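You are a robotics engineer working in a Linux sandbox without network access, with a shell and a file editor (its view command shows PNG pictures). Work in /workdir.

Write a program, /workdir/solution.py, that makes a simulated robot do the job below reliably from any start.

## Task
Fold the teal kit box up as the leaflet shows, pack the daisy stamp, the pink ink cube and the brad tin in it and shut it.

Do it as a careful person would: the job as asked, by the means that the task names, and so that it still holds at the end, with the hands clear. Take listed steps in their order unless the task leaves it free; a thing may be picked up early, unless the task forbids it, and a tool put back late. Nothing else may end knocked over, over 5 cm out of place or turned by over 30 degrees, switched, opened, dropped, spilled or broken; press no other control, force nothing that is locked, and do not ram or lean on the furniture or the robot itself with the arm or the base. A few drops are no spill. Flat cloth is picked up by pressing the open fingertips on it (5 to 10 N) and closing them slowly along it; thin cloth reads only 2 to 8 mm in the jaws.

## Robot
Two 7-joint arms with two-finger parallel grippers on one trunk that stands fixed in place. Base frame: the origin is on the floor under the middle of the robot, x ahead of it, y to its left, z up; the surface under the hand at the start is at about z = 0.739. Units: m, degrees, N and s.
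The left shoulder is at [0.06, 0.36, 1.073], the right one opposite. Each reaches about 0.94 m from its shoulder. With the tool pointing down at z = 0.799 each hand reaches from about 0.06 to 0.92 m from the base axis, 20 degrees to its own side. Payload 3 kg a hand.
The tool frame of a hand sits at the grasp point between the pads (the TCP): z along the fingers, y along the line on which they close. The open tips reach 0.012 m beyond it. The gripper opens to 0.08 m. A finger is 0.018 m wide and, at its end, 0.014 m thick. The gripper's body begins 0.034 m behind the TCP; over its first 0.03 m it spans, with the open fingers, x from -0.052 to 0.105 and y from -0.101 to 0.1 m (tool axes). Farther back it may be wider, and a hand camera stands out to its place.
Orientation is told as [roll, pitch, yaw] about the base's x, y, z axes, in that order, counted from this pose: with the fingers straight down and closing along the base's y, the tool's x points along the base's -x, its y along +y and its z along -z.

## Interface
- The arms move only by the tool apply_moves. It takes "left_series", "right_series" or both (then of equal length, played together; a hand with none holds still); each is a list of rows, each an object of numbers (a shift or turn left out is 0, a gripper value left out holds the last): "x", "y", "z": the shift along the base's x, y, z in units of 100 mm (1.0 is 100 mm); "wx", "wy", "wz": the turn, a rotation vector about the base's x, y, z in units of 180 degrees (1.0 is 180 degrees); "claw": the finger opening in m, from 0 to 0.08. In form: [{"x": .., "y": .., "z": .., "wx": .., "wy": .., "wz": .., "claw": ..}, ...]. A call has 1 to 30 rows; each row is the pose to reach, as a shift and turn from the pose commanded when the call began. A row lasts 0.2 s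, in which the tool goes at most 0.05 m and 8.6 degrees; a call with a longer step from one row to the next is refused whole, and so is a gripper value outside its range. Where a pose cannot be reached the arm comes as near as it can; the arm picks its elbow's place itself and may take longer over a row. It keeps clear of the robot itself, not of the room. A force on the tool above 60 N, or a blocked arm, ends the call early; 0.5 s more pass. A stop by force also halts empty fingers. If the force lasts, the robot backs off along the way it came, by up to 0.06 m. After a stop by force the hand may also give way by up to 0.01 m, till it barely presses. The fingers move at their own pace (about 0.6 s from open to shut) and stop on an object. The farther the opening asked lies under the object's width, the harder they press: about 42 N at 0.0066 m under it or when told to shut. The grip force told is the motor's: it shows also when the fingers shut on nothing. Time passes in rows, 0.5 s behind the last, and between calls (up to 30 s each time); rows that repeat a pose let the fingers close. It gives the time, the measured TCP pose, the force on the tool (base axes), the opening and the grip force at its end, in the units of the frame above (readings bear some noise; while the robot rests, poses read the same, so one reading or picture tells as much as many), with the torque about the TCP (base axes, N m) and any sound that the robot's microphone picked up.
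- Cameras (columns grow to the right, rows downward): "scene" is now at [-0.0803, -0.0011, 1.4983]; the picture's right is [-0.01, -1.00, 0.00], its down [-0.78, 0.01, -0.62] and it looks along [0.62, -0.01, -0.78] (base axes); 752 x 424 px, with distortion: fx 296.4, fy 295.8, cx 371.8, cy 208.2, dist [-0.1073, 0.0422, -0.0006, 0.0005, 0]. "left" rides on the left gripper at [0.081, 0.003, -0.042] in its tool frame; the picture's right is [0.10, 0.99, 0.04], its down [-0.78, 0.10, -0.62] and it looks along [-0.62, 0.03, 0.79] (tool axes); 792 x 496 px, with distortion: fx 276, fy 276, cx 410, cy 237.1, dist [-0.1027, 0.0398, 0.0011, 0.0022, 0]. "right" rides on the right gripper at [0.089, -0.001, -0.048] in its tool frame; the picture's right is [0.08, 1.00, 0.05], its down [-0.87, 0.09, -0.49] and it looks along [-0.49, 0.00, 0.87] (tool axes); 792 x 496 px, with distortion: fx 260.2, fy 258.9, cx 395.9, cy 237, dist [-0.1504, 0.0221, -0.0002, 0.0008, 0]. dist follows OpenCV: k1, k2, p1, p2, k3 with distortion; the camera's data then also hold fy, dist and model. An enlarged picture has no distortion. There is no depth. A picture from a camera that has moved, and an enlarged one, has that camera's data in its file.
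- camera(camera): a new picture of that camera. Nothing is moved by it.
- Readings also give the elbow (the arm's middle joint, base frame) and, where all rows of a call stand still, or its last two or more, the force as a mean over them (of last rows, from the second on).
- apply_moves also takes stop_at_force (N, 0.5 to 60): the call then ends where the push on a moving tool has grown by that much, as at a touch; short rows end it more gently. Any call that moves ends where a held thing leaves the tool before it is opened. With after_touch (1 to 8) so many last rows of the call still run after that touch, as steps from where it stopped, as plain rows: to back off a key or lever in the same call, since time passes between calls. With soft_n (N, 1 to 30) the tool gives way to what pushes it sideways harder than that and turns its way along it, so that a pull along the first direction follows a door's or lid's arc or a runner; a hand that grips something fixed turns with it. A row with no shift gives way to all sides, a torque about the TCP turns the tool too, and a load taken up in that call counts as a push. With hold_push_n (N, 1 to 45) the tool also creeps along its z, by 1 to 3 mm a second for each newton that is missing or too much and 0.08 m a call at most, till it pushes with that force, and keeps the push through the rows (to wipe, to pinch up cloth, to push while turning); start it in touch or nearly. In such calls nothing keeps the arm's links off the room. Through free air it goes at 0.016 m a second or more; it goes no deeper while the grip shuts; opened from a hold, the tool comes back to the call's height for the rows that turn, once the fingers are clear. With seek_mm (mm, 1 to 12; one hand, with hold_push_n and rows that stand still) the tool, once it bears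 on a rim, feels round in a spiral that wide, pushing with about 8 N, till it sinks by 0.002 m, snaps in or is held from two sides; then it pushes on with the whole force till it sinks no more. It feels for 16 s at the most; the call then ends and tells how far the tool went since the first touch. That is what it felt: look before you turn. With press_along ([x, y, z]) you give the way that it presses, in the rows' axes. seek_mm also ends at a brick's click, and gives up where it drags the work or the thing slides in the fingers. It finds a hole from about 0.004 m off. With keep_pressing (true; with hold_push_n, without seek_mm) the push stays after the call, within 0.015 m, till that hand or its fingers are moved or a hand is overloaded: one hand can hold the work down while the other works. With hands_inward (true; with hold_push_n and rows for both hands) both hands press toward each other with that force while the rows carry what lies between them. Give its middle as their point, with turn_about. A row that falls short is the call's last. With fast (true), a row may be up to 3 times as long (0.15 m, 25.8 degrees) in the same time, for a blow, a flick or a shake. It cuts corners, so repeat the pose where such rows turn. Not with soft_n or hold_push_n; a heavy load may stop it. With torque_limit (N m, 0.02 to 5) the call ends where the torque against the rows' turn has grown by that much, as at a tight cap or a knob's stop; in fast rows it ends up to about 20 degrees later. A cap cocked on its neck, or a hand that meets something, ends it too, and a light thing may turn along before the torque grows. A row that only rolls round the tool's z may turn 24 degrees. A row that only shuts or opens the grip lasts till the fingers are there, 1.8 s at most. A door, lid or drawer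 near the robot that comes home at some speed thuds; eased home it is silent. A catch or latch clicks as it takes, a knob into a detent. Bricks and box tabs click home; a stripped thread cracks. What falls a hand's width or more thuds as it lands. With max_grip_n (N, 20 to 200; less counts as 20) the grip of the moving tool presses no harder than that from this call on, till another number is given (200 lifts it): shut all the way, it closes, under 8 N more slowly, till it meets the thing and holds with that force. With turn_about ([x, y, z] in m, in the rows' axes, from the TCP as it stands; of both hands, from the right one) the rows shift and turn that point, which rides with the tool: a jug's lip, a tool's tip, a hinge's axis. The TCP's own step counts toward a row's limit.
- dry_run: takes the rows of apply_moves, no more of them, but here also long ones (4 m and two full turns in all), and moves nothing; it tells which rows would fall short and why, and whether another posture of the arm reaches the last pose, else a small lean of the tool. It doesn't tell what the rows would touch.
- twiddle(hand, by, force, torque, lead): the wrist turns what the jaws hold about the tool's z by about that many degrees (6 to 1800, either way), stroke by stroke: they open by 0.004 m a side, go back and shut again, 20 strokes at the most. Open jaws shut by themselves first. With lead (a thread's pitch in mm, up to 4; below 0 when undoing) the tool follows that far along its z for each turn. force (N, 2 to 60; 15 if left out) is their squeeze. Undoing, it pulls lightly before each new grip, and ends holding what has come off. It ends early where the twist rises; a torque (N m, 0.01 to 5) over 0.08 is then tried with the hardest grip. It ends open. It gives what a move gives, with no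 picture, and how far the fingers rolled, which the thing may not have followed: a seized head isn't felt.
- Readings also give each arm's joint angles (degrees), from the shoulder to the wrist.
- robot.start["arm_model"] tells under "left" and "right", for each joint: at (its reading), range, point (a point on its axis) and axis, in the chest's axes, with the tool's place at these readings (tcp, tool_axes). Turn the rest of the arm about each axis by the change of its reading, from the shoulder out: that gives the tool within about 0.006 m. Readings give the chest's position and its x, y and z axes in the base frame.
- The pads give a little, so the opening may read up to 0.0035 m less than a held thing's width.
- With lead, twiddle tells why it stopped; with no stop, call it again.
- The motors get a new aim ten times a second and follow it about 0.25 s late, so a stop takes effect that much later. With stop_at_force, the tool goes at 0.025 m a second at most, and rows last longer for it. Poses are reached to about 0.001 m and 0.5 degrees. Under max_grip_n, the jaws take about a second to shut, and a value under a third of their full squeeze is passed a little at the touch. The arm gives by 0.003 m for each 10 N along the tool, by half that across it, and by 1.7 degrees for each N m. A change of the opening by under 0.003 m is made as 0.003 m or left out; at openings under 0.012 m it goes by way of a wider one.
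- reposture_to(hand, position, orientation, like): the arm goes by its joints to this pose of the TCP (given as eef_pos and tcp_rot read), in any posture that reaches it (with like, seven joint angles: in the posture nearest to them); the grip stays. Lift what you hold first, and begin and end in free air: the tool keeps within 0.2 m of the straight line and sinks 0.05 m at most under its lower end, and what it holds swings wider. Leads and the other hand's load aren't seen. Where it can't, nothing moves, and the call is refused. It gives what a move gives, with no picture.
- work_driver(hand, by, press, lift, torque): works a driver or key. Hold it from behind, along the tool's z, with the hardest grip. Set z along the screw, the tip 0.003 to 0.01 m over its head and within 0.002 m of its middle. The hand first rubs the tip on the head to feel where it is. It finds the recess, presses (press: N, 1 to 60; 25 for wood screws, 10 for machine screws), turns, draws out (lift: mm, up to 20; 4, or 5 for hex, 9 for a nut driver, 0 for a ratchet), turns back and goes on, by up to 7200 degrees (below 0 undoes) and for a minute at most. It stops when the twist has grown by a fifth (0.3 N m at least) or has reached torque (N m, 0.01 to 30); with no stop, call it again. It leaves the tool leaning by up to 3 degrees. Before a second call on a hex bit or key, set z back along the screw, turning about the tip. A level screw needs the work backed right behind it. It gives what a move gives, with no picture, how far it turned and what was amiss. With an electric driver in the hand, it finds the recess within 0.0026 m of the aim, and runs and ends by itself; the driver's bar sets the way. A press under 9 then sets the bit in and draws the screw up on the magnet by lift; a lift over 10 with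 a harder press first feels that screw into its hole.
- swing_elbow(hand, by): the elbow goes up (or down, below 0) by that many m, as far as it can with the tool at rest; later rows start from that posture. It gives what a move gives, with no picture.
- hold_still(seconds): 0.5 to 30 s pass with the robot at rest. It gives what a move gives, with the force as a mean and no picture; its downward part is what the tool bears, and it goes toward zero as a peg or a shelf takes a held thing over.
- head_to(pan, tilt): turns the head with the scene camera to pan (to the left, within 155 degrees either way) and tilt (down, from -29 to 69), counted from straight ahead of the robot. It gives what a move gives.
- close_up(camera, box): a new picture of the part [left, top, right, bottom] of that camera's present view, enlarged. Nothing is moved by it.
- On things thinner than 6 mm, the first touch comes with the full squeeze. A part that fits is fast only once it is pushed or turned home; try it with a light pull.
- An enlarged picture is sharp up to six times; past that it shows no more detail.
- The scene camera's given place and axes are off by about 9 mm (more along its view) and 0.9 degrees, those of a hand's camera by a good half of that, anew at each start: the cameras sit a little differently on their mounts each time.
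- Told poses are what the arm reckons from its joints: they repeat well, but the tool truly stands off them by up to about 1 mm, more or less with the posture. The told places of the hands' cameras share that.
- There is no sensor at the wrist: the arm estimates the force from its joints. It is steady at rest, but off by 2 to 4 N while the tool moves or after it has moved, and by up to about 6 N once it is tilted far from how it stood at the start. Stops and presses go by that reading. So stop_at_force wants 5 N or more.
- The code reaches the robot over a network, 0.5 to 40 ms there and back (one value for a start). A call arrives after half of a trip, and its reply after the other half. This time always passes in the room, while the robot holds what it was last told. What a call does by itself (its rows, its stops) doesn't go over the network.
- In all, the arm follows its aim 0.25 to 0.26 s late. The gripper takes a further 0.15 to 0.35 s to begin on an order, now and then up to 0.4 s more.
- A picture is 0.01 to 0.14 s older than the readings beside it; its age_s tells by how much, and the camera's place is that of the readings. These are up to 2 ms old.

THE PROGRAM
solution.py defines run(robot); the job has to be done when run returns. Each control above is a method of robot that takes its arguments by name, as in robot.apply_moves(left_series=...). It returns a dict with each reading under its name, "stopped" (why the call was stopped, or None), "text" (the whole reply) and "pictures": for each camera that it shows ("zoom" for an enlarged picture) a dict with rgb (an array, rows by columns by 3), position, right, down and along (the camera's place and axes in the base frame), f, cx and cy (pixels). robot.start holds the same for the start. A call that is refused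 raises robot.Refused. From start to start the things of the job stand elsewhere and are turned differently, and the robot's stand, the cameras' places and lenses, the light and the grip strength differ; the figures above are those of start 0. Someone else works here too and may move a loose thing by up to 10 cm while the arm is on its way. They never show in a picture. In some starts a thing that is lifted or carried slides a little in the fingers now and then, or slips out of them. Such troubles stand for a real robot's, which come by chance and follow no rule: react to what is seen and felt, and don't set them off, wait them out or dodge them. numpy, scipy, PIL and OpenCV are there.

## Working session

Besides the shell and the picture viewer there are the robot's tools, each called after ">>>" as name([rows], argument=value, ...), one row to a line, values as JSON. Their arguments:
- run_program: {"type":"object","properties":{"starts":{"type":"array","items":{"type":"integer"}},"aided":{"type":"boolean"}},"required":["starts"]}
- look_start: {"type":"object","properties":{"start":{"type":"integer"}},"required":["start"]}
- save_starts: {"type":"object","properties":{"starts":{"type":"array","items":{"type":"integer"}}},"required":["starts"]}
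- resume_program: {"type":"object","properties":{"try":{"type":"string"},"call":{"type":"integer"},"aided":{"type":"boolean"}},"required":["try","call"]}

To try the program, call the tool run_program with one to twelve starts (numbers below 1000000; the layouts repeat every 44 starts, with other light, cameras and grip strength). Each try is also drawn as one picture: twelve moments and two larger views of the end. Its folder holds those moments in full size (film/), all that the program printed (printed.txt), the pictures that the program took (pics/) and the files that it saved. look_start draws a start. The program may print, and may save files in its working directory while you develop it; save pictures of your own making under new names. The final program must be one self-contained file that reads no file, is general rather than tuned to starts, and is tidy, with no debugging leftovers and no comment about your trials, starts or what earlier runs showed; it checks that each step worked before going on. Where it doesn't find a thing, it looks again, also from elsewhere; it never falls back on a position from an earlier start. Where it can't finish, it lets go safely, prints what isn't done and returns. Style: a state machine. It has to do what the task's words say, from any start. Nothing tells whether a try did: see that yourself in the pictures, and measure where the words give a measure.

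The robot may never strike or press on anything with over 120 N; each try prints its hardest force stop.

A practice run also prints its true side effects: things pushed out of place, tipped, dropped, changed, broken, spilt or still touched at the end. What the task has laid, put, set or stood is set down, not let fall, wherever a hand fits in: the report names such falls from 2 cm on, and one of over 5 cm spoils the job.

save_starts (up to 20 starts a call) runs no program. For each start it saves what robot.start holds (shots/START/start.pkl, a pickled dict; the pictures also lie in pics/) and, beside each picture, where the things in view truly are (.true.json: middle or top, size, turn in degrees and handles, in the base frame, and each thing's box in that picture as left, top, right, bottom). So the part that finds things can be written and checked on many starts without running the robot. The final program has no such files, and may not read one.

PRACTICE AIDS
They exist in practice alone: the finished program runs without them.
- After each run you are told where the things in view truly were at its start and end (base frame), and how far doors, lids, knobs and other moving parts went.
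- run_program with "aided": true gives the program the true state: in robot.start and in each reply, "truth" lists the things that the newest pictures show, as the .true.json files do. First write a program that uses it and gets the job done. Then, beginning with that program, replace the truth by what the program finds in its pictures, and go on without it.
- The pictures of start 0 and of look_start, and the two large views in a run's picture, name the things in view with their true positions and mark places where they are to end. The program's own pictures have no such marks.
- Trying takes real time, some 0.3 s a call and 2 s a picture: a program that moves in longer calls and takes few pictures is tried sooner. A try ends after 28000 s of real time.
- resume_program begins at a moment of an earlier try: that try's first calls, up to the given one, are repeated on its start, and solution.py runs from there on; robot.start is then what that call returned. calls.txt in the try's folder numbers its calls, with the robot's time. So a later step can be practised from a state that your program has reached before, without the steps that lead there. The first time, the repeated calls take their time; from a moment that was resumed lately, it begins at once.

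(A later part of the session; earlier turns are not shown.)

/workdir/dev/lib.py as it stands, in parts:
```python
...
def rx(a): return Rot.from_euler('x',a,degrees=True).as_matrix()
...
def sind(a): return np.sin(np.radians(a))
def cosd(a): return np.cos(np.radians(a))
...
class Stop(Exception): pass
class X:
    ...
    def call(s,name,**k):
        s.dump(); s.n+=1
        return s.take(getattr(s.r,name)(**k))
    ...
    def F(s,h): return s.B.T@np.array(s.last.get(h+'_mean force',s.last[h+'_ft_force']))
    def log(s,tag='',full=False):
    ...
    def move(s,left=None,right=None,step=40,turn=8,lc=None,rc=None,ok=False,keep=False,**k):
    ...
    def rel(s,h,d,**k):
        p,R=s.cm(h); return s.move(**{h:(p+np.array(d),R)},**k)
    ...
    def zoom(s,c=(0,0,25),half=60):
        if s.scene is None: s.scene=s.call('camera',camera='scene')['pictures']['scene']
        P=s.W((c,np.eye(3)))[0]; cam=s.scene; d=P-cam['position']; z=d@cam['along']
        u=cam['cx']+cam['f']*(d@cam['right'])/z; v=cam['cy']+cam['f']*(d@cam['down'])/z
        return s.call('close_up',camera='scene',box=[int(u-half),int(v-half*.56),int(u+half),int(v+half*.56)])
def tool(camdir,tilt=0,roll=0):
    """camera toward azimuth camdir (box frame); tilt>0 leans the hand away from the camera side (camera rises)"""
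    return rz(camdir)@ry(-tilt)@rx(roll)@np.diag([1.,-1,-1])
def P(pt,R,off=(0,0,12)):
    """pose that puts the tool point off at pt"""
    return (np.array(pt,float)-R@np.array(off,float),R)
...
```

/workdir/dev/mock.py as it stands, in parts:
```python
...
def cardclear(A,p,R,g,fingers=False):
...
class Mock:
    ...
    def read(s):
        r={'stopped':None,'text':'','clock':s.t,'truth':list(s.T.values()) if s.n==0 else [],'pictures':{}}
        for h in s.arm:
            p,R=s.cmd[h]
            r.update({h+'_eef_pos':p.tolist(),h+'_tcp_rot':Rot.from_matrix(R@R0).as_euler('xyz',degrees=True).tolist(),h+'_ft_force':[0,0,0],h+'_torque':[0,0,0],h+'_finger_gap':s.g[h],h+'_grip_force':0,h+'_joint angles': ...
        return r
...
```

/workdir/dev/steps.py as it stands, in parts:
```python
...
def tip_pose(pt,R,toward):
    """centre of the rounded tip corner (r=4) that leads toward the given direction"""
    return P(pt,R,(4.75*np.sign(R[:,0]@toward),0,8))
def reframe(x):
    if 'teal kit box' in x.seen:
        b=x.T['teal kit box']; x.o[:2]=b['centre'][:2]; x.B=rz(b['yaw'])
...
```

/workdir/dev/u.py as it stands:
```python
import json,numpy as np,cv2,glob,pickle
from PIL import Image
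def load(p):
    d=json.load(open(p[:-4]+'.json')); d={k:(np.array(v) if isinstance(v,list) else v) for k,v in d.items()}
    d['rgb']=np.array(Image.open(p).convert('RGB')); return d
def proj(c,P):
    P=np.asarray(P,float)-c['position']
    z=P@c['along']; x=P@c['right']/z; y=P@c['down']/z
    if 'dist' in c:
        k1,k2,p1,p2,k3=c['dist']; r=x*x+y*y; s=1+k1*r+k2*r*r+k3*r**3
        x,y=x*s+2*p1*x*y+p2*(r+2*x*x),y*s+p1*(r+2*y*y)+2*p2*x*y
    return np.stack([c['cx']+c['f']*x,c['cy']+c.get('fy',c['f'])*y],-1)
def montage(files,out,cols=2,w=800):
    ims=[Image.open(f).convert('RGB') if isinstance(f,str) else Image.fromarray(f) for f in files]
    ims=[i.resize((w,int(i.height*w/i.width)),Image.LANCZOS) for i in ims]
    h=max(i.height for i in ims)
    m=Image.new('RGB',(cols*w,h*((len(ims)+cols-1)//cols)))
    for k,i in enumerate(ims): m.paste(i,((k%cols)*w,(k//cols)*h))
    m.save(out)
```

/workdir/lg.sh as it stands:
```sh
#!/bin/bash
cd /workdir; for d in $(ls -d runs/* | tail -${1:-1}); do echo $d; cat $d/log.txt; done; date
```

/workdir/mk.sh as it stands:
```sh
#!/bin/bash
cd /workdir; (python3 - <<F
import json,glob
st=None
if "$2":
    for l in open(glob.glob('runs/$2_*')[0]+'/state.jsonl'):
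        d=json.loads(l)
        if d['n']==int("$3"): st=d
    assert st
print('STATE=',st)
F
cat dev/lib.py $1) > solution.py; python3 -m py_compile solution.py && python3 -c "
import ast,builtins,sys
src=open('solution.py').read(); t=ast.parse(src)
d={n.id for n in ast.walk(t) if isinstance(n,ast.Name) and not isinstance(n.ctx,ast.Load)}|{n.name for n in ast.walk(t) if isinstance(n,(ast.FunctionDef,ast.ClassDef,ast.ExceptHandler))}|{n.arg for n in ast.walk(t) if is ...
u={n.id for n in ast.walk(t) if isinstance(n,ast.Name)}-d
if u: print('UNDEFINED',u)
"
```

>>> resume_program(try="029_start17", call=166, aided=true)

```text
start 17: the program ran to its end; ended at 424 s after 12 calls; force stops 1, the hardest at 84 N; side effects: kit box left side is still touched; picture: runs/030_start17/film.png
truly, at the start (base frame, m): teal kit box middle [0.505, -0.032, 0.751], turned -88.0 degrees; daisy stamp middle [0.418, 0.217, 0.765], turned -20.0 degrees; teal kit box inside top [0.507, -0.032, 0.752], turned -88.0 degrees; pink ink cube middle [0.412, 0.287, 0.766], turned 36.0 degrees; brad tin middle [0.438, 0.399, 0.765], turned 20.0 degrees; teal kit box front wall middle [0.409, -0.036, 0.751], turned to -0.0 degrees (shut 90.0, open 0.0); teal kit box wall top middle [0.381, -0.038, 0.751], turned to -0.0 degrees (shut 90.0, open 0.0); teal kit box inner wall middle [0.354, -0.039, 0.751], turned to -0.0 degrees (shut 90.0, open 0.0); teal kit box right front ear middle [0.412, -0.147, 0.751], turned to -0.0 degrees (shut 90.0, open 0.0); teal kit box left front ear middle [0.403, 0.074, 0.751], turned to -0.0 degrees (shut 90.0, open 0.0); teal kit box right side middle [0.51, -0.144, 0.751], turned to 0.0 degrees (shut 90.0, open 0.0); teal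 kit box left side middle [0.5, 0.079, 0.751], turned to -0.0 degrees (shut 90.0, open 0.0); kit goods board middle [0.423, 0.299, 0.752], turned 165.0 degrees; teal kit box back wall middle [0.601, -0.028, 0.751], turned to -0.0 degrees (shut 90.0, open 0.0); teal kit box right back ear middle [0.605, -0.139, 0.751], turned to 0.0 degrees (shut 90.0, open 0.0); teal kit box left back ear middle [0.596, 0.082, 0.751], turned to 0.0 degrees (shut 90.0, open 0.0)
truly, at the end (base frame, m): teal kit box middle [0.436, -0.031, 0.751], turned -118.0 degrees; daisy stamp middle [0.418, 0.217, 0.765], turned -20.0 degrees; teal kit box inside top [0.438, -0.032, 0.752], turned -118.0 degrees; pink ink cube middle [0.412, 0.287, 0.766], turned 36.0 degrees; brad tin middle [0.438, 0.399, 0.765], turned 20.0 degrees; teal kit box left side middle [0.477, 0.045, 0.776], turned to 89.9 degrees (shut 90.0, open 0.0); teal kit box lid flap middle [0.657, -0.149, 0.78], turned to 96.1 degrees (shut 90.0, open 0.0); teal kit box left back ear middle [0.529, -0.013, 0.775], turned to 79.4 degrees (shut 90.0, open 0.0); teal kit box lid middle [0.602, -0.119, 0.755], turned to 3.9 degrees (shut 90.0, open 0.0); teal kit box inner wall middle [0.379, -0.001, 0.776], turned to 90.4 degrees (shut 90.0, open 0.0); teal kit box right lid wing middle [0.566, -0.191, 0.774], turned to 95.8 degrees (shut 90.0, open 0.0); teal kit box wall top middle [0.376, 0.001, 0.8], turned to 88.7 degrees (shut 90.0, open 0.0); teal kit box front wall middle [0.373, 0.002, 0.776], turned to 89.4 degrees (shut 90.0, open 0.0); teal kit box back wall middle [0.521, -0.077, 0.751], turned to 0.0 degrees (shut 90.0, open 0.0); teal kit box left lid wing middle [0.642, -0.047, 0.774], turned to 89.1 degrees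 (shut 90.0, open 0.0); teal kit box right back ear middle [0.474, -0.12, 0.776], turned to 76.3 degrees (shut 90.0, open 0.0)
truly, parts that move: teal kit box front wall turns from 90 (shut) to 0 (open) degrees: -0 at the start, -0 to 89.4 on the way, 89.4 at the end; teal kit box wall top turns from 90 (shut) to 0 (open) degrees: -0 at the start, -0 to 88.8 on the way, 88.7 at the end; teal kit box inner wall turns from 90 (shut) to 0 (open) degrees: -0 at the start, -0 to 90.4 on the way, 90.4 at the end; teal kit box right front ear turns from 90 (shut) to 0 (open) degrees: -0 at the start, -0 to -0 on the way, -0 at the end; teal kit box left front ear turns from 90 (shut) to 0 (open) degrees: -0 at the start, -0 to -0 on the way, -0 at the end; teal kit box right side turns from 90 (shut) to 0 (open) degrees: 0 at the start, 0 to 89.2 on the way, 89.1 at the end; teal kit box left side turns from 90 (shut) to 0 (open) degrees: -0 at the start, -0 to 89.9 on the way, 89.9 at the end; teal kit box back wall turns from 90 (shut) to 0 (open) degrees: -0 at the start, -0.2 to 14.1 on the way, 0 at the end
```

```bash
cd /workdir && ./lg.sh
```

```text
runs/030_start17
#170 pinch L(-86.5,-9.5,37.1) F(0,-1,8) R(31.4,278.7,82.1) F(-1,-0,1) | LS=89 RBE=76 LBE=79 FW=89 WT=89 IW=90 RW=96 LW=89 FL=96 box(1,0,1) y-118 t0  
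#173 touch L(-87.4,-11.0,37.2) F(-0,-6,9) R(28.9,267.1,12.9) F(1,7,2) | LS=90 RBE=76 LBE=79 FW=89 WT=89 IW=90 RW=96 LW=89 FL=109 box(-0,-1,1) y-118 t0  
#174 30 L(-87.2,-10.5,37.2) F(1,-4,8) R(29.1,244.1,99.5) F(-0,3,0) | LS=90 RBE=76 LBE=79 FW=89 WT=89 IW=90 BW=14 LID=20 RW=96 LW=89 FL=96 box(-1,-0,1) y-118 t0  
#175 rel L(-87.1,-10.2,36.9) F(1,-3,7) R(29.0,277.1,57.1) F(-0,-0,1) | LS=90 RBE=76 LBE=79 FW=89 WT=89 IW=90 LID=4 RW=96 LW=89 FL=96   
#176 STOP L(-87.0,-10.7,37.1) F(2,-2,-0) R(29.8,278.3,18.9) F(-1,-0,3) | LS=90 RBE=76 LBE=79 FW=89 WT=89 IW=90 LID=4 RW=96 LW=89 FL=96  stopped in row 3 (right hand): the force on the tool passed its limit at 84 N (the reading 
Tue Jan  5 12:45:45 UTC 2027
```

```bash
cd /workdir
cat >> dev/steps.py <<'E'
def rockpose(a,up=0,lean=32,cam=90):
    H=np.array([0,71.6,1.5]); Q=rx(-a); R=rx(lean)@tool(cam); p,R=P((-86.5,-12,29),R)
    return (H+Q@(p-H-up*R[:,2]),Q@R)
def rock(x):
    x.move(left=rockpose(0,60),lc=30)
    x.move(left=rockpose(0),step=15); x.move(lc=0); x.log('pinch',True)
    x.move(left=[rockpose(a) for a in np.linspace(0,45,10)]); x.log('45')
    x.move(left=[rockpose(a) for a in np.linspace(45,89,10)]); x.log('89')
    x.call('hold_still',seconds=8); x.log('held',True); x.call('camera',camera='scene')
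E
cat > dev/m.py <<'E'
def main(x):
    reframe(x); x.limit=999
    x.move(right=P((200,200,150),tool(0)))
    x.move(left=P((-86,0,120),tool(140)))
    rock(x)
    x.move(left=[rockpose(a) for a in np.linspace(89,48,9)]); x.log('48')
    x.move(lc=30); x.log('open',True)
    x.call('hold_still',seconds=3); x.log('free',True); x.call('camera',camera='scene')
    x.move(lc=0)
    x.move(left=[rockpose(a) for a in np.linspace(48,2,10)]); x.log('0')
    x.move(lc=30); x.move(left=rockpose(0,60)); x.log('end',True); x.call('camera',camera='scene')
E
./mk.sh "dev/steps.py dev/m.py" 029 166 && python3 dev/mock.py 17
cat > /tmp/t.py <<'E'
import sys; sys.path.insert(0,'dev')
from mock import *
STATE=None
exec(open('dev/lib.py').read()); exec(open('dev/steps.py').read())
A=dict(RS=89,LS=89,RFE=90,LFE=90,RBE=76,LBE=79,FW=90,WT=90,IW=90,RW=96,LW=90,FL=90)
for cam in (90,270):
  for l in (25,32,40,45):
    p,R=rockpose(0,0,l,cam); print(cam,l,cardclear(A,p,R,.03),cardclear(A,p,R,.03,1))
m=Mock(17); print(np.degrees(m.arm['left'].rng).round())
E
python3 /tmp/t.py
```

```text
#173 clear 133 l5/l7 low 24 lcam joint 18 lJ4 err 45 ['main:250', 'rock:244']
#176 clear 67 l5/blk low -72 lcam joint 0 lJ2 err 359 ['main:251']
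#177 clear 67 l5/blk low -44 lcam joint 0 lJ2 err 359 ['main:252']
#180 clear 67 l5/blk low -44 lcam joint 0 lJ2 err 359 ['main:254']
#181 clear 58 l5/blk low -44 lcam joint 0 lJ2 err 621 ['main:255']
#182 clear 60 l5/blk low -17 lcam joint 0 lJ2 err 620 ['main:256']
#183 clear 56 l5/f1 low -8 lcam joint 0 lJ2 err 651 ['main:256']
calls 184 time 32
90 25 (np.float64(2.7), 'blk/FW') (np.float64(2.7), 'blk/FW')
90 32 (np.float64(-2.4), 'blk/FW') (np.float64(-2.4), 'blk/FW')
90 40 (np.float64(-5.1), 'blk/FW') (np.float64(-5.1), 'blk/FW')
90 45 (np.float64(-3.8), 'blk/FW') (np.float64(-3.8), 'blk/FW')
270 25 (np.float64(10.7), 'body/LS') (np.float64(10.7), 'body/LS')
270 32 (np.float64(6.0), 'body/LS') (np.float64(6.0), 'body/LS')
270 40 (np.float64(0.0), 'body/LS') (np.float64(0.0), 'body/LS')
270 45 (np.float64(-2.2), 'body/LS') (np.float64(-2.2), 'body/LS')
[[-164.  164.]
 [ -99.   99.]
 [-164.  164.]
 [   6.  174.]
 [-164.  164.]
 [ -33.  179.]
 [-209.  119.]]
```

```bash
cd /workdir && python3 - <<'E'
s=open('dev/steps.py').read()
i=s.index('def rockpose')
t=s[i:].replace('cam=90','cam=270').replace('-86.5,-12','86.5,-12').replace('left=','right=').replace('lc=','rc=')
open('dev/steps.py','w').write(s[:i]+t)
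s=open('dev/m.py').read()
s=s.replace("    x.move(right=P((200,200,150),tool(0)))\n    x.move(left=P((-86,0,120),tool(140)))\n","@@").replace('left=','right=').replace('lc=','rc=').replace('@@',"    x.move(left=P((-200,-50,150),tool(225)))\n    x.move(right=P((86,0,120),tool(-90)))\n")
open('dev/m.py','w').write(s)
E
./mk.sh "dev/steps.py dev/m.py" 029 166 && python3 dev/mock.py 17
```

```text
#169 clear 104 body/body low 66 rcam joint 0 rJ7 err 111 ['main:250', 'rock:241']
#170 clear 113 body/body low 14 rcam joint 0 rJ7 err 126 ['main:250', 'rock:242']
calls 184 time 32
```

```bash
cd /workdir && sed -i 's/lean=32,cam=270/lean=25,cam=90/; s/86.5,-12,29/86.5,-12,30/' dev/steps.py && sed -i 's/P((86,0,120),tool(-90))/P((86,0,120),tool(70))/' dev/m.py && ./mk.sh "dev/steps.py dev/m.py" 029 166 && python3 dev/mock.py 17
```

```text
calls 184 time 31
```

>>> resume_program(try="029_start17", call=166, aided=true)

```text
start 17: the program ran to its end; ended at 439 s after 17 calls; force stops 1, the hardest at 68 N; side effects: none; picture: runs/031_start17/film.png
truly, at the start (base frame, m): teal kit box middle [0.505, -0.032, 0.751], turned -88.0 degrees; daisy stamp middle [0.418, 0.217, 0.765], turned -20.0 degrees; teal kit box inside top [0.507, -0.032, 0.752], turned -88.0 degrees; pink ink cube middle [0.412, 0.287, 0.766], turned 36.0 degrees; brad tin middle [0.438, 0.399, 0.765], turned 20.0 degrees; teal kit box front wall middle [0.409, -0.036, 0.751], turned to -0.0 degrees (shut 90.0, open 0.0); teal kit box wall top middle [0.381, -0.038, 0.751], turned to -0.0 degrees (shut 90.0, open 0.0); teal kit box inner wall middle [0.354, -0.039, 0.751], turned to -0.0 degrees (shut 90.0, open 0.0); teal kit box right front ear middle [0.412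, -0.147, 0.751], turned to -0.0 degrees (shut 90.0, open 0.0); teal kit box left front ear middle [0.403, 0.074, 0.751], turned to -0.0 degrees (shut 90.0, open 0.0); teal kit box right side middle [0.51, -0.144, 0.751], turned to 0.0 degrees (shut 90.0, open 0.0); teal kit box left side middle [0.5, 0.079, 0.751], turned to -0.0 degrees (shut 90.0, open 0.0); kit goods board middle [0.423, 0.299, 0.752], turned 165.0 degrees; teal kit box back wall middle [0.601, -0.028, 0.751], turned to -0.0 degrees (shut 90.0, open 0.0); teal kit box right back ear middle [0.605, -0.139, 0.751], turned to 0.0 degrees (shut 90.0, open 0.0); teal kit box left back ear middle [0.596, 0.082, 0.751], turned to 0.0 degrees (shut 90.0, open 0.0)
truly, at the end (base frame, m): teal kit box middle [0.494, -0.061, 0.751], turned -119.0 degrees; daisy stamp middle [0.418, 0.217, 0.765], turned -20.0 degrees; teal kit box inside top [0.496, -0.062, 0.752], turned -119.0 degrees; pink ink cube middle [0.412, 0.287, 0.766], turned 36.0 degrees; brad tin middle [0.438, 0.399, 0.765], turned 20.0 degrees; teal kit box right front ear middle [0.406, -0.079, 0.776], turned to 89.6 degrees (shut 90.0, open 0.0); teal kit box wall top middle [0.434, -0.029, 0.8], turned to 90.8 degrees (shut 90.0, open 0.0); teal kit box right side middle [0.452, -0.138, 0.776], turned to 89.5 degrees (shut 90.0, open 0.0); teal kit box front wall middle [0.431, -0.027, 0.776], turned to 89.4 degrees (shut 90.0, open 0.0); teal kit box inner wall middle [0.437, -0.03, 0.776], turned to 88.3 degrees (shut 90.0, open 0.0); teal kit box right back ear middle [0.529, -0.149, 0.776], turned to 80.2 degrees (shut 90.0, open 0.0); teal kit box left side middle [0.536, 0.015, 0.776], turned to 89.3 degrees (shut 90.0, open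 0.0); teal kit box back wall middle [0.578, -0.108, 0.754], turned to 8.2 degrees (shut 90.0, open 0.0); kit goods board middle [0.423, 0.299, 0.752], turned 165.0 degrees; teal kit box left back ear middle [0.587, -0.044, 0.776], turned to 80.5 degrees (shut 90.0, open 0.0); teal kit box right lid wing middle [0.619, -0.221, 0.786], turned to 95.7 degrees (shut 90.0, open 0.0)
truly, parts that move: teal kit box front wall turns from 90 (shut) to 0 (open) degrees: -0 at the start, -0 to 89.4 on the way, 89.4 at the end; teal kit box wall top turns from 90 (shut) to 0 (open) degrees: -0 at the start, -0 to 90.8 on the way, 90.8 at the end; teal kit box inner wall turns from 90 (shut) to 0 (open) degrees: -0 at the start, -0 to 90.4 on the way, 88.3 at the end; teal kit box right front ear turns from 90 (shut) to 0 (open) degrees: -0 at the start, -0 to 89.6 on the way, 89.6 at the end; teal kit box left front ear turns from 90 (shut) to 0 (open) degrees: -0 at the start, -0 to 89.6 on the way, 89.6 at the end; teal kit box right side turns from 90 (shut) to 0 (open) degrees: 0 at the start, 0 to 89.5 on the way, 89.5 at the end; teal kit box left side turns from 90 (shut) to 0 (open) degrees: -0 at the start, -0 to 89.3 on the way, 89.3 at the end; teal kit box back wall turns from 90 (shut) to 0 (open) degrees: -0 at the start, -0 to 26.6 on the way, 8.2 at the end
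```

```bash
cd /workdir && ./lg.sh
```

```text
runs/031_start17
#171 pinch L(-199.7,-50.2,161.4) F(3,-2,1) R(85.6,-17.9,42.0) F(1,1,-1) | RS=90 LS=89 LFE=90 RBE=76 LBE=79 FW=89 WT=89 IW=90 RW=96 box(-1,-0,1) y-118 t0  
#172 45 R(86.2,37.5,93.3) F(-1,-1,3) | RS=89 RBE=77 BW=17 LID=14 box(-1,30,49) y-117 t31  
#173 89 R(88.0,109.3,89.9) F(-0,-1,1) | RBE=83 LBE=82 BW=26 LID=8 box(1,98,48) y-117 t34  
#174 held L(-199.5,-50.4,161.5) F(2,-1,1) R(88.0,108.8,89.5) F(-0,-2,1) | RS=90 LS=89 LFE=90 RBE=83 LBE=82 FW=89 WT=89 IW=90 BW=27 LID=8 RW=96 box(1,98,47) y-117 t34  
#176 48 R(85.4,41.2,93.6) F(-1,0,-1) | RBE=80 LBE=81 BW=10 box(-0,62,54) y-118 t7  
#177 open L(-199.5,-50.4,161.5) F(3,-1,1) R(85.8,41.3,93.6) F(0,0,-1) | RS=90 LS=89 LFE=90 RBE=80 LBE=81 FW=89 WT=89 IW=90 BW=9 RW=96 box(1,63,1) y-118 t0  
#178 free L(-199.5,-50.4,161.5) F(3,-1,1) R(85.8,41.3,93.6) F(0,0,-1) | RS=90 LS=89 LFE=90 RBE=80 LBE=81 FW=89 WT=89 IW=90 BW=9 RW=96   
#181 STOP L(-199.8,-50.3,161.2) F(2,-2,2) R(84.4,-18.4,61.2) F(-0,1,-1) | RS=90 LS=89 LFE=90 RBE=80 LBE=80 FW=89 WT=91 IW=88 BW=8 RW=96 box(-1,65,1) y-119 t0 stopped in row 10 (right hand): the force on the tool passed its limit at 68 N (the readin 
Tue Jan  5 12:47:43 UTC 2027
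```

```bash
cd /workdir
python3 - <<'E'
s=open('dev/steps.py').read()
i=s.index('def rockpose')
s=s[:i]+'''def rockpose(a,up=0):
    H=np.array([0,71.6,1.5]); Q=rx(-a); p,R=P((0,-68.3,22),tool(0))
    return (H+Q@(p-H-up*R[:,2])+[0,0,min(a/5,1.5)],Q@R)
def rock(x):
    x.move(right=rockpose(0,60),rc=40)
    x.move(right=rockpose(0),step=15); x.move(rc=0); x.log('pinch',True)
    x.move(right=[rockpose(a) for a in np.linspace(0,45,10)]); x.log('45')
    x.move(right=[rockpose(a) for a in np.linspace(45,90,10)]); x.log('90')
    x.call('hold_still',seconds=8); x.log('held',True); x.call('camera',camera='scene')
'''
open('dev/steps.py','w').write(s)
E
cat > dev/m.py <<'E'
def main(x):
    reframe(x); x.limit=999
    x.move(left=P((-250,-50,150),tool(225)))
    x.move(right=P((50,0,120),tool(0)))
    rock(x)
    x.move(right=[rockpose(a) for a in np.linspace(90,48,9)]); x.log('48')
    x.move(rc=50); x.log('open',True)
    x.call('hold_still',seconds=3); x.log('free',True); x.call('camera',camera='scene')
    x.move(rc=0)
    x.move(right=[rockpose(a) for a in np.linspace(48,1,10)]); x.log('0')
    x.move(rc=40); x.move(right=rockpose(0,60)); x.log('end',True); x.call('camera',camera='scene')
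E
./mk.sh "dev/steps.py dev/m.py" 029 166 && python3 dev/mock.py 17
```

```text
calls 184 time 31
```

>>> resume_program(try="029_start17", call=166, aided=true)

```text
start 17: the program ran to its end; ended at 440 s after 17 calls; force stops 1, the hardest at 72 N; side effects: kit box roll is still touched; picture: runs/032_start17/film.png
truly, at the start (base frame, m): teal kit box middle [0.505, -0.032, 0.751], turned -88.0 degrees; daisy stamp middle [0.418, 0.217, 0.765], turned -20.0 degrees; teal kit box inside top [0.507, -0.032, 0.752], turned -88.0 degrees; pink ink cube middle [0.412, 0.287, 0.766], turned 36.0 degrees; brad tin middle [0.438, 0.399, 0.765], turned 20.0 degrees; teal kit box front wall middle [0.409, -0.036, 0.751], turned to -0.0 degrees (shut 90.0, open 0.0); teal kit box wall top middle [0.381, -0.038, 0.751], turned to -0.0 degrees (shut 90.0, open 0.0); teal kit box inner wall middle [0.354, -0.039, 0.751], turned to -0.0 degrees (shut 90.0, open 0.0); teal kit box right front ear middle [0.412, -0.147, 0.751], turned to -0.0 degrees (shut 90.0, open 0.0); teal kit box left front ear middle [0.403, 0.074, 0.751], turned to -0.0 degrees (shut 90.0, open 0.0); teal kit box right side middle [0.51, -0.144, 0.751], turned to 0.0 degrees (shut 90.0, open 0.0); teal kit box left side middle [0.5, 0.079, 0.751], turned to -0.0 degrees (shut 90.0, open 0.0); kit goods board middle [0.423, 0.299, 0.752], turned 165.0 degrees; teal kit box back wall middle [0.601, -0.028, 0.751], turned to -0.0 degrees (shut 90.0, open 0.0); teal kit box right back ear middle [0.605, -0.139, 0.751], turned to 0.0 degrees (shut 90.0, open 0.0); teal kit box left back ear middle [0.596, 0.082, 0.751], turned to 0.0 degrees (shut 90.0, open 0.0)
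truly, at the end (base frame, m): teal kit box middle [0.431, -0.021, 0.751], turned -119.0 degrees; daisy stamp middle [0.418, 0.217, 0.765], turned -20.0 degrees; teal kit box inside top [0.432, -0.022, 0.752], turned -119.0 degrees; pink ink cube middle [0.412, 0.287, 0.766], turned 36.0 degrees; brad tin middle [0.438, 0.399, 0.765], turned 20.0 degrees; teal kit box wall top middle [0.371, 0.012, 0.8], turned to 94.0 degrees (shut 90.0, open 0.0); teal kit box inner wall middle [0.374, 0.01, 0.775], turned to 85.2 degrees (shut 90.0, open 0.0); teal kit box front wall middle [0.368, 0.013, 0.776], turned to 89.5 degrees (shut 90.0, open 0.0); teal kit box right front ear middle [0.343, -0.038, 0.776], turned to 89.6 degrees (shut 90.0, open 0.0); teal kit box left front ear middle [0.399, 0.062, 0.776], turned to 89.6 degrees (shut 90.0, open 0.0); teal kit box right side middle [0.389, -0.097, 0.776], turned to 89.8 degrees (shut 90.0, open 0.0); teal kit box left side middle [0.473, 0.055, 0.776], turned to 89.8 degrees (shut 90.0, open 0.0); teal kit box right back ear middle [0.464, -0.107, 0.775], turned to 84.1 degrees (shut 90.0, open 0.0); teal kit box left back ear middle [0.522, -0.004, 0.775], turned to 84.1 degrees (shut 90.0, open 0.0); teal kit box back wall middle [0.513, -0.066, 0.762], turned to 27.9 degrees (shut 90.0, open 0.0); kit goods board middle [0.423, 0.299, 0.752], turned 165.0 degrees
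truly, parts that move: teal kit box front wall turns from 90 (shut) to 0 (open) degrees: -0 at the start, -0 to 90.5 on the way, 89.5 at the end; teal kit box wall top turns from 90 (shut) to 0 (open) degrees: -0 at the start, -0 to 94 on the way, 94 at the end; teal kit box inner wall turns from 90 (shut) to 0 (open) degrees: -0 at the start, -0 to 96.4 on the way, 85.2 at the end; teal kit box right front ear turns from 90 (shut) to 0 (open) degrees: -0 at the start, -0 to 89.6 on the way, 89.6 at the end; teal kit box left front ear turns from 90 (shut) to 0 (open) degrees: -0 at the start, -0 to 90 on the way, 89.6 at the end; teal kit box right side turns from 90 (shut) to 0 (open) degrees: 0 at the start, 0 to 89.8 on the way, 89.8 at the end; teal kit box left side turns from 90 (shut) to 0 (open) degrees: -0 at the start, -0 to 89.8 on the way, 89.8 at the end; teal kit box back wall turns from 90 (shut) to 0 (open) degrees: -0 at the start, -0 to 72 on the way, 27.9 at the end
```

```bash
cd /workdir && ./lg.sh
```

```text
runs/032_start17
#171 pinch L(-249.2,-49.3,161.6) F(0,-2,2) R(-0.2,-68.4,33.7) F(-1,1,1) | RS=89 LS=89 LFE=90 RBE=76 LBE=79 FW=90 WT=89 IW=92 box(0,0,1) y-118 t0  
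#172 45 R(0.1,-3.8,127.4) F(-1,-1,5) | RBE=77 BW=16 LID=20 box(0,32,60) y-118 t36  
#173 90 R(0.9,105.0,143.4) F(-1,-1,2) | RBE=87 LBE=87 WT=88 IW=93 BW=59 LID=9 box(0,106,69) y-118 t64  
#174 held L(-249.3,-49.4,161.6) F(0,-3,1) R(0.9,105.4,143.6) F(-0,-0,3) | RS=89 LS=89 LFE=90 RBE=88 LBE=88 FW=90 WT=86 IW=95 BW=72 LID=8 RW=96 box(1,97,69) y-118 t72  
#176 48 R(-0.8,0.5,125.3) F(-1,0,0) | RBE=86 LBE=86 WT=84 IW=96 BW=47 box(-1,25,54) y-118 t47  
#177 open L(-249.2,-49.3,161.6) F(0,-3,1) R(-0.8,0.6,125.5) F(-1,0,-1) | RS=89 LS=89 LFE=90 RBE=84 LBE=84 FW=89 WT=84 IW=96 BW=34 LID=9 RW=96 box(-2,1,1) y-118 t0  
#178 free L(-249.2,-49.3,161.6) F(0,-3,1) R(-0.8,0.6,125.5) F(-1,0,-1) | RS=89 LS=89 LFE=90 RBE=84 LBE=84 FW=89 WT=84 IW=96 BW=34 LID=9 RW=96   
#181 STOP L(-249.9,-49.7,161.5) F(2,-1,0) R(-5.8,-63.2,63.8) F(-1,-1,5) | RS=90 LS=90 LFE=90 RBE=84 LBE=84 FW=89 WT=94 IW=85 BW=28 LID=8 box(-6,-9,1) y-119 t0 stopped in row 10 (right hand): the force on the tool passed its limit at 72 N (the readin 
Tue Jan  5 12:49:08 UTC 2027
```

```bash
cd /workdir && ls runs/032*/pics runs/032*/film; tail -12 runs/032*/calls.txt; python3 -c "
import sys; sys.path.insert(0,'dev')
from u import *
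fs=sorted(glob.glob('runs/032*/pics/*scene.png'))
montage([np.array(Image.open(f).convert('RGB'))[80:280,300:620] for f in fs],'/tmp/a.png',2,800)
"
```

```text
runs/032_start17/film:
00_404s.png
01_404s.png
02_428s.png
03_428s.png
04_428s.png
05_428s.png
06_428s.png
07_435s.png
08_435s.png
09_435s.png
10_440s.png
11_440s.png

runs/032_start17/pics:
225_scene.json
225_scene.png
229_scene.json
229_scene.png
232_left.json
232_left.png
233_right.json
233_right.png
172 417.3 s apply_moves
173 419.9 s apply_moves
174 428.4 s hold_still
175 428.4 s camera
176 430.7 s apply_moves
177 431.8 s apply_moves
178 435.4 s hold_still
179 435.4 s camera
180 436.7 s apply_moves
181 439.5 s apply_moves
182 439.5 s camera
183 439.5 s camera
```

View /tmp/a.png

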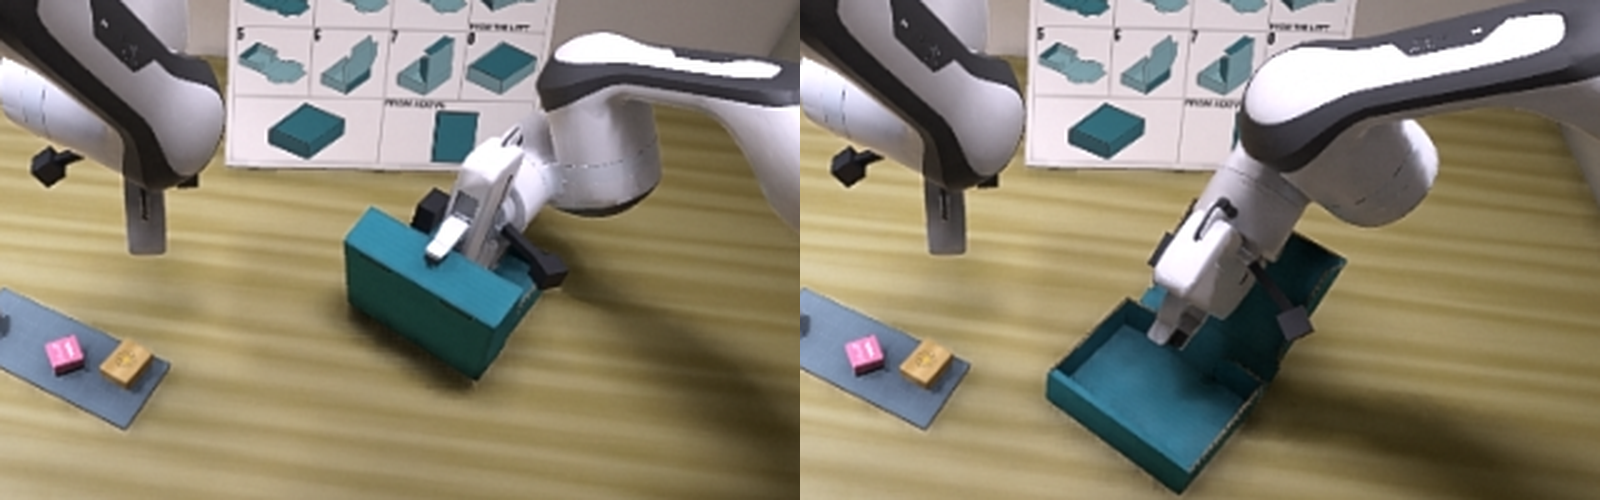

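```bash
cd /workdir
cat >> dev/steps.py <<'E'
def shutpose(e,x0=25,d=119):
    b=np.interp(e,[45,90,135,160],[37,65,86,90]); u=np.array([0,cosd(e),sind(e)]); n=np.array([0,sind(e),-cosd(e)])
    l=np.interp(e,[60,130],[5,22]); R=tool(90,-l); f=max(e,90-l); uf=np.array([0,cosd(f),sind(f)]); nf=np.array([0,sind(f),-cosd(f)])
    return tip_pose(np.array([x0,71.6+48.9*cosd(b),1.5+48.9*sind(b)])+133*u-(133-d)*uf+5.5*nf,R,(0,-1,0))
E
cat > dev/m.py <<'E'
def main(x):
    reframe(x); x.limit=30
    x.move(right=[rockpose(48,30),P((60,60,240),rx(-30)@tool(0)),P((60,240,230),tool(60)),P((25,260,190),tool(90,-5))],rc=0)
    RH=tool(270,-38)
    x.move(left=[P((-30,-120,130),tool(250)),tip_pose((-30,-70,80),RH,(0,-1,0))],lc=40); reframe(x); x.log('pre',True)
    x.move(left=tip_pose((-30,-70,59),RH,(0,-1,0)))
    x.call('apply_moves',left_series=[{}]*3,hold_push_n=18,keep_pressing=True,press_along=[0,0,-1]); x.log('hold',True); reframe(x)
    p,R=shutpose(40); x.move(right=[(p+[0,25,0],R)]); x.log('behind')
    e0=40
    for e in (70,100,120,130,140,150,160,166,172):
        x.move(right=[shutpose(a) for a in np.linspace(e0,e,(e-e0)//5+2)]); x.log(f'e{e}'); e0=e
        if e in (140,160,172): x.call('camera',camera='left'); x.zoom((0,0,50),55)
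        if np.linalg.norm(x.F('right'))>20: raise Stop()
    x.call('apply_moves',right_series=[{}]*10,hold_push_n=15,press_along=[0,0,-1]); x.log('press',True)
    x.rel('right',(0,0,60),step=6); x.log('up',True); x.zoom((0,0,50),55)
E
./mk.sh "dev/steps.py dev/m.py" 032 178 && python3 dev/mock.py 17
```

```text
#180 clear 191 l7/l5 low 53 lcam joint 0 lJ7 err 19 ['main:254']
#192 clear 15 blk/blk low 32 lcam joint 37 rJ4 err 0 ['main:260']
#195 clear 13 blk/body low 32 lcam joint 37 rJ4 err 0 ['main:260']
#196 clear 11 f2/f2 low 32 lcam joint 37 rJ4 err 0 ['main:260']
#199 clear 11 f2/f2 low 32 lcam joint 37 rJ4 err 0 []
#200 clear 10 blk/body low 32 lcam joint 36 rJ4 err 0 ['main:264', 'rel:102']
calls 201 time 28
```

>>> resume_program(try="032_start17", call=178, aided=true)

```text
start 17: the program ran to its end; ended at 461 s after 19 calls; force stops 0; side effects: kit box roll is still touched; kit box lid is still touched; kit box flap is still touched; picture: runs/033_start17/film.png
truly, at the start (base frame, m): teal kit box middle [0.505, -0.032, 0.751], turned -88.0 degrees; daisy stamp middle [0.418, 0.217, 0.765], turned -20.0 degrees; teal kit box inside top [0.507, -0.032, 0.752], turned -88.0 degrees; pink ink cube middle [0.412, 0.287, 0.766], turned 36.0 degrees; brad tin middle [0.438, 0.399, 0.765], turned 20.0 degrees; teal kit box front wall middle [0.409, -0.036, 0.751], turned to -0.0 degrees (shut 90.0, open 0.0); teal kit box wall top middle [0.381, -0.038, 0.751], turned to -0.0 degrees (shut 90.0, open 0.0); teal kit box inner wall middle [0.354, -0.039, 0.751], turned to -0.0 degrees (shut 90.0, open 0.0); teal kit box right front ear middle [0.412, -0.147, 0.751], turned to -0.0 degrees (shut 90.0, open 0.0); teal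 kit box left front ear middle [0.403, 0.074, 0.751], turned to -0.0 degrees (shut 90.0, open 0.0); teal kit box right side middle [0.51, -0.144, 0.751], turned to 0.0 degrees (shut 90.0, open 0.0); teal kit box left side middle [0.5, 0.079, 0.751], turned to -0.0 degrees (shut 90.0, open 0.0); kit goods board middle [0.423, 0.299, 0.752], turned 165.0 degrees; teal kit box back wall middle [0.601, -0.028, 0.751], turned to -0.0 degrees (shut 90.0, open 0.0); teal kit box right back ear middle [0.605, -0.139, 0.751], turned to 0.0 degrees (shut 90.0, open 0.0); teal kit box left back ear middle [0.596, 0.082, 0.751], turned to 0.0 degrees (shut 90.0, open 0.0)
truly, at the end (base frame, m): teal kit box middle [0.438, -0.03, 0.753], turned -119.0 degrees; daisy stamp middle [0.418, 0.217, 0.765], turned -20.0 degrees; brad tin middle [0.438, 0.399, 0.765], turned 20.0 degrees; teal kit box wall top middle [0.376, 0.003, 0.8], turned to 83.7 degrees (shut 90.0, open 0.0); teal kit box lid flap middle [0.386, -0.002, 0.841], turned to 94.7 degrees (shut 90.0, open 0.0); teal kit box front wall middle [0.374, 0.005, 0.775], turned to 89.3 degrees (shut 90.0, open 0.0); teal kit box lid middle [0.445, -0.034, 0.832], turned to 63.1 degrees (shut 90.0, open 0.0); teal kit box right lid wing middle [0.398, -0.1, 0.817], turned to 95.8 degrees (shut 90.0, open 0.0); teal kit box left lid wing middle [0.476, 0.043, 0.817], turned to 89.1 degrees (shut 90.0, open 0.0); teal kit box right side middle [0.395, -0.106, 0.778], turned to 89.0 degrees (shut 90.0, open 0.0); teal kit box right back ear middle [0.468, -0.115, 0.78], turned to 90.1 degrees (shut 90.0, open 0.0); kit goods board middle [0.423, 0.299, 0.752], turned 165.0 degrees
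truly, parts that move: teal kit box front wall turns from 90 (shut) to 0 (open) degrees: -0 at the start, -0 to 90.5 on the way, 89.3 at the end; teal kit box wall top turns from 90 (shut) to 0 (open) degrees: -0 at the start, -0 to 88.9 on the way, 83.7 at the end; teal kit box inner wall turns from 90 (shut) to 0 (open) degrees: -0 at the start, -0 to 96.4 on the way, 95.4 at the end; teal kit box right front ear turns from 90 (shut) to 0 (open) degrees: -0 at the start, -0 to -0 on the way, -0 at the end; teal kit box left front ear turns from 90 (shut) to 0 (open) degrees: -0 at the start, -0 to 90 on the way, 89.6 at the end; teal kit box right side turns from 90 (shut) to 0 (open) degrees: 0 at the start, 0 to 89.1 on the way, 89 at the end; teal kit box left side turns from 90 (shut) to 0 (open) degrees: -0 at the start, -0 to 89.1 on the way, 89.1 at the end; teal kit box back wall turns from 90 (shut) to 0 (open) degrees: -0 at the start, -0 to 90.5 on the way, 90.5 at the end
```

```bash
cd /workdir && ./lg.sh
```

```text
runs/033_start17
#180 pre L(-29.3,-72.3,88.6) F(3,-1,-0) R(25.6,260.2,203.2) F(0,0,-2) | RS=89 LS=89 LFE=90 RBE=84 LBE=84 FW=89 WT=84 IW=96 LID=9 RW=96 FL=96 box(0,0,1) y-118 t0  
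#182 hold L(-31.0,-71.1,66.7) F(-2,-2,15) R(25.2,260.3,203.2) F(-0,1,0) | RS=89 LS=89 LFE=90 RBE=84 LBE=84 FW=90 WT=84 IW=96 LID=9 RW=96 FL=96   
#183 behind R(25.1,246.4,109.3) F(-1,0,-1) | LW=89   
#184 e70 R(25.2,157.5,158.3) F(-1,2,2) | LBE=86 FW=89 LID=18   
#185 e100 R(25.0,79.5,170.9) F(0,1,1) | FW=90 BW=78 LID=20   
#186 e120 R(25.0,33.6,161.7) F(-1,1,0) | RBE=90 BW=90 LID=26 box(0,0,2) y-118 t1  
#187 e130 R(24.5,12.5,149.9) F(-2,1,3) | LID=38 box(0,0,3) y-118 t1  
#188 e140 R(25.5,-6.0,136.6) F(0,3,-0) | LID=49 box(0,0,4) y-118 t2  
#192 e150 R(25.1,-19.6,120.4) F(-1,3,-1) | LID=59 box(0,0,3) y-118 t2  
#193 e160 R(24.9,-25.1,113.2) F(9,14,32) | FW=89 IW=95 LID=63 FL=95 box(0,0,3) y-119 t2  
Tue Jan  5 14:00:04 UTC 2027
```

```bash
cd /workdir && ls runs/033*/pics; python3 -c "
import sys; sys.path.insert(0,'dev')
from u import *
fs=sorted(glob.glob('runs/033*/pics/*.png'))
montage(fs,'/tmp/a.png',2,800)
"
```

```text
241_left.json
241_left.png
242_scene.json
242_scene.png
243_zoom.json
243_zoom.png
246_left.json
246_left.png
247_zoom.json
247_zoom.png
248_left.json
248_left.png
249_right.json
249_right.png
```

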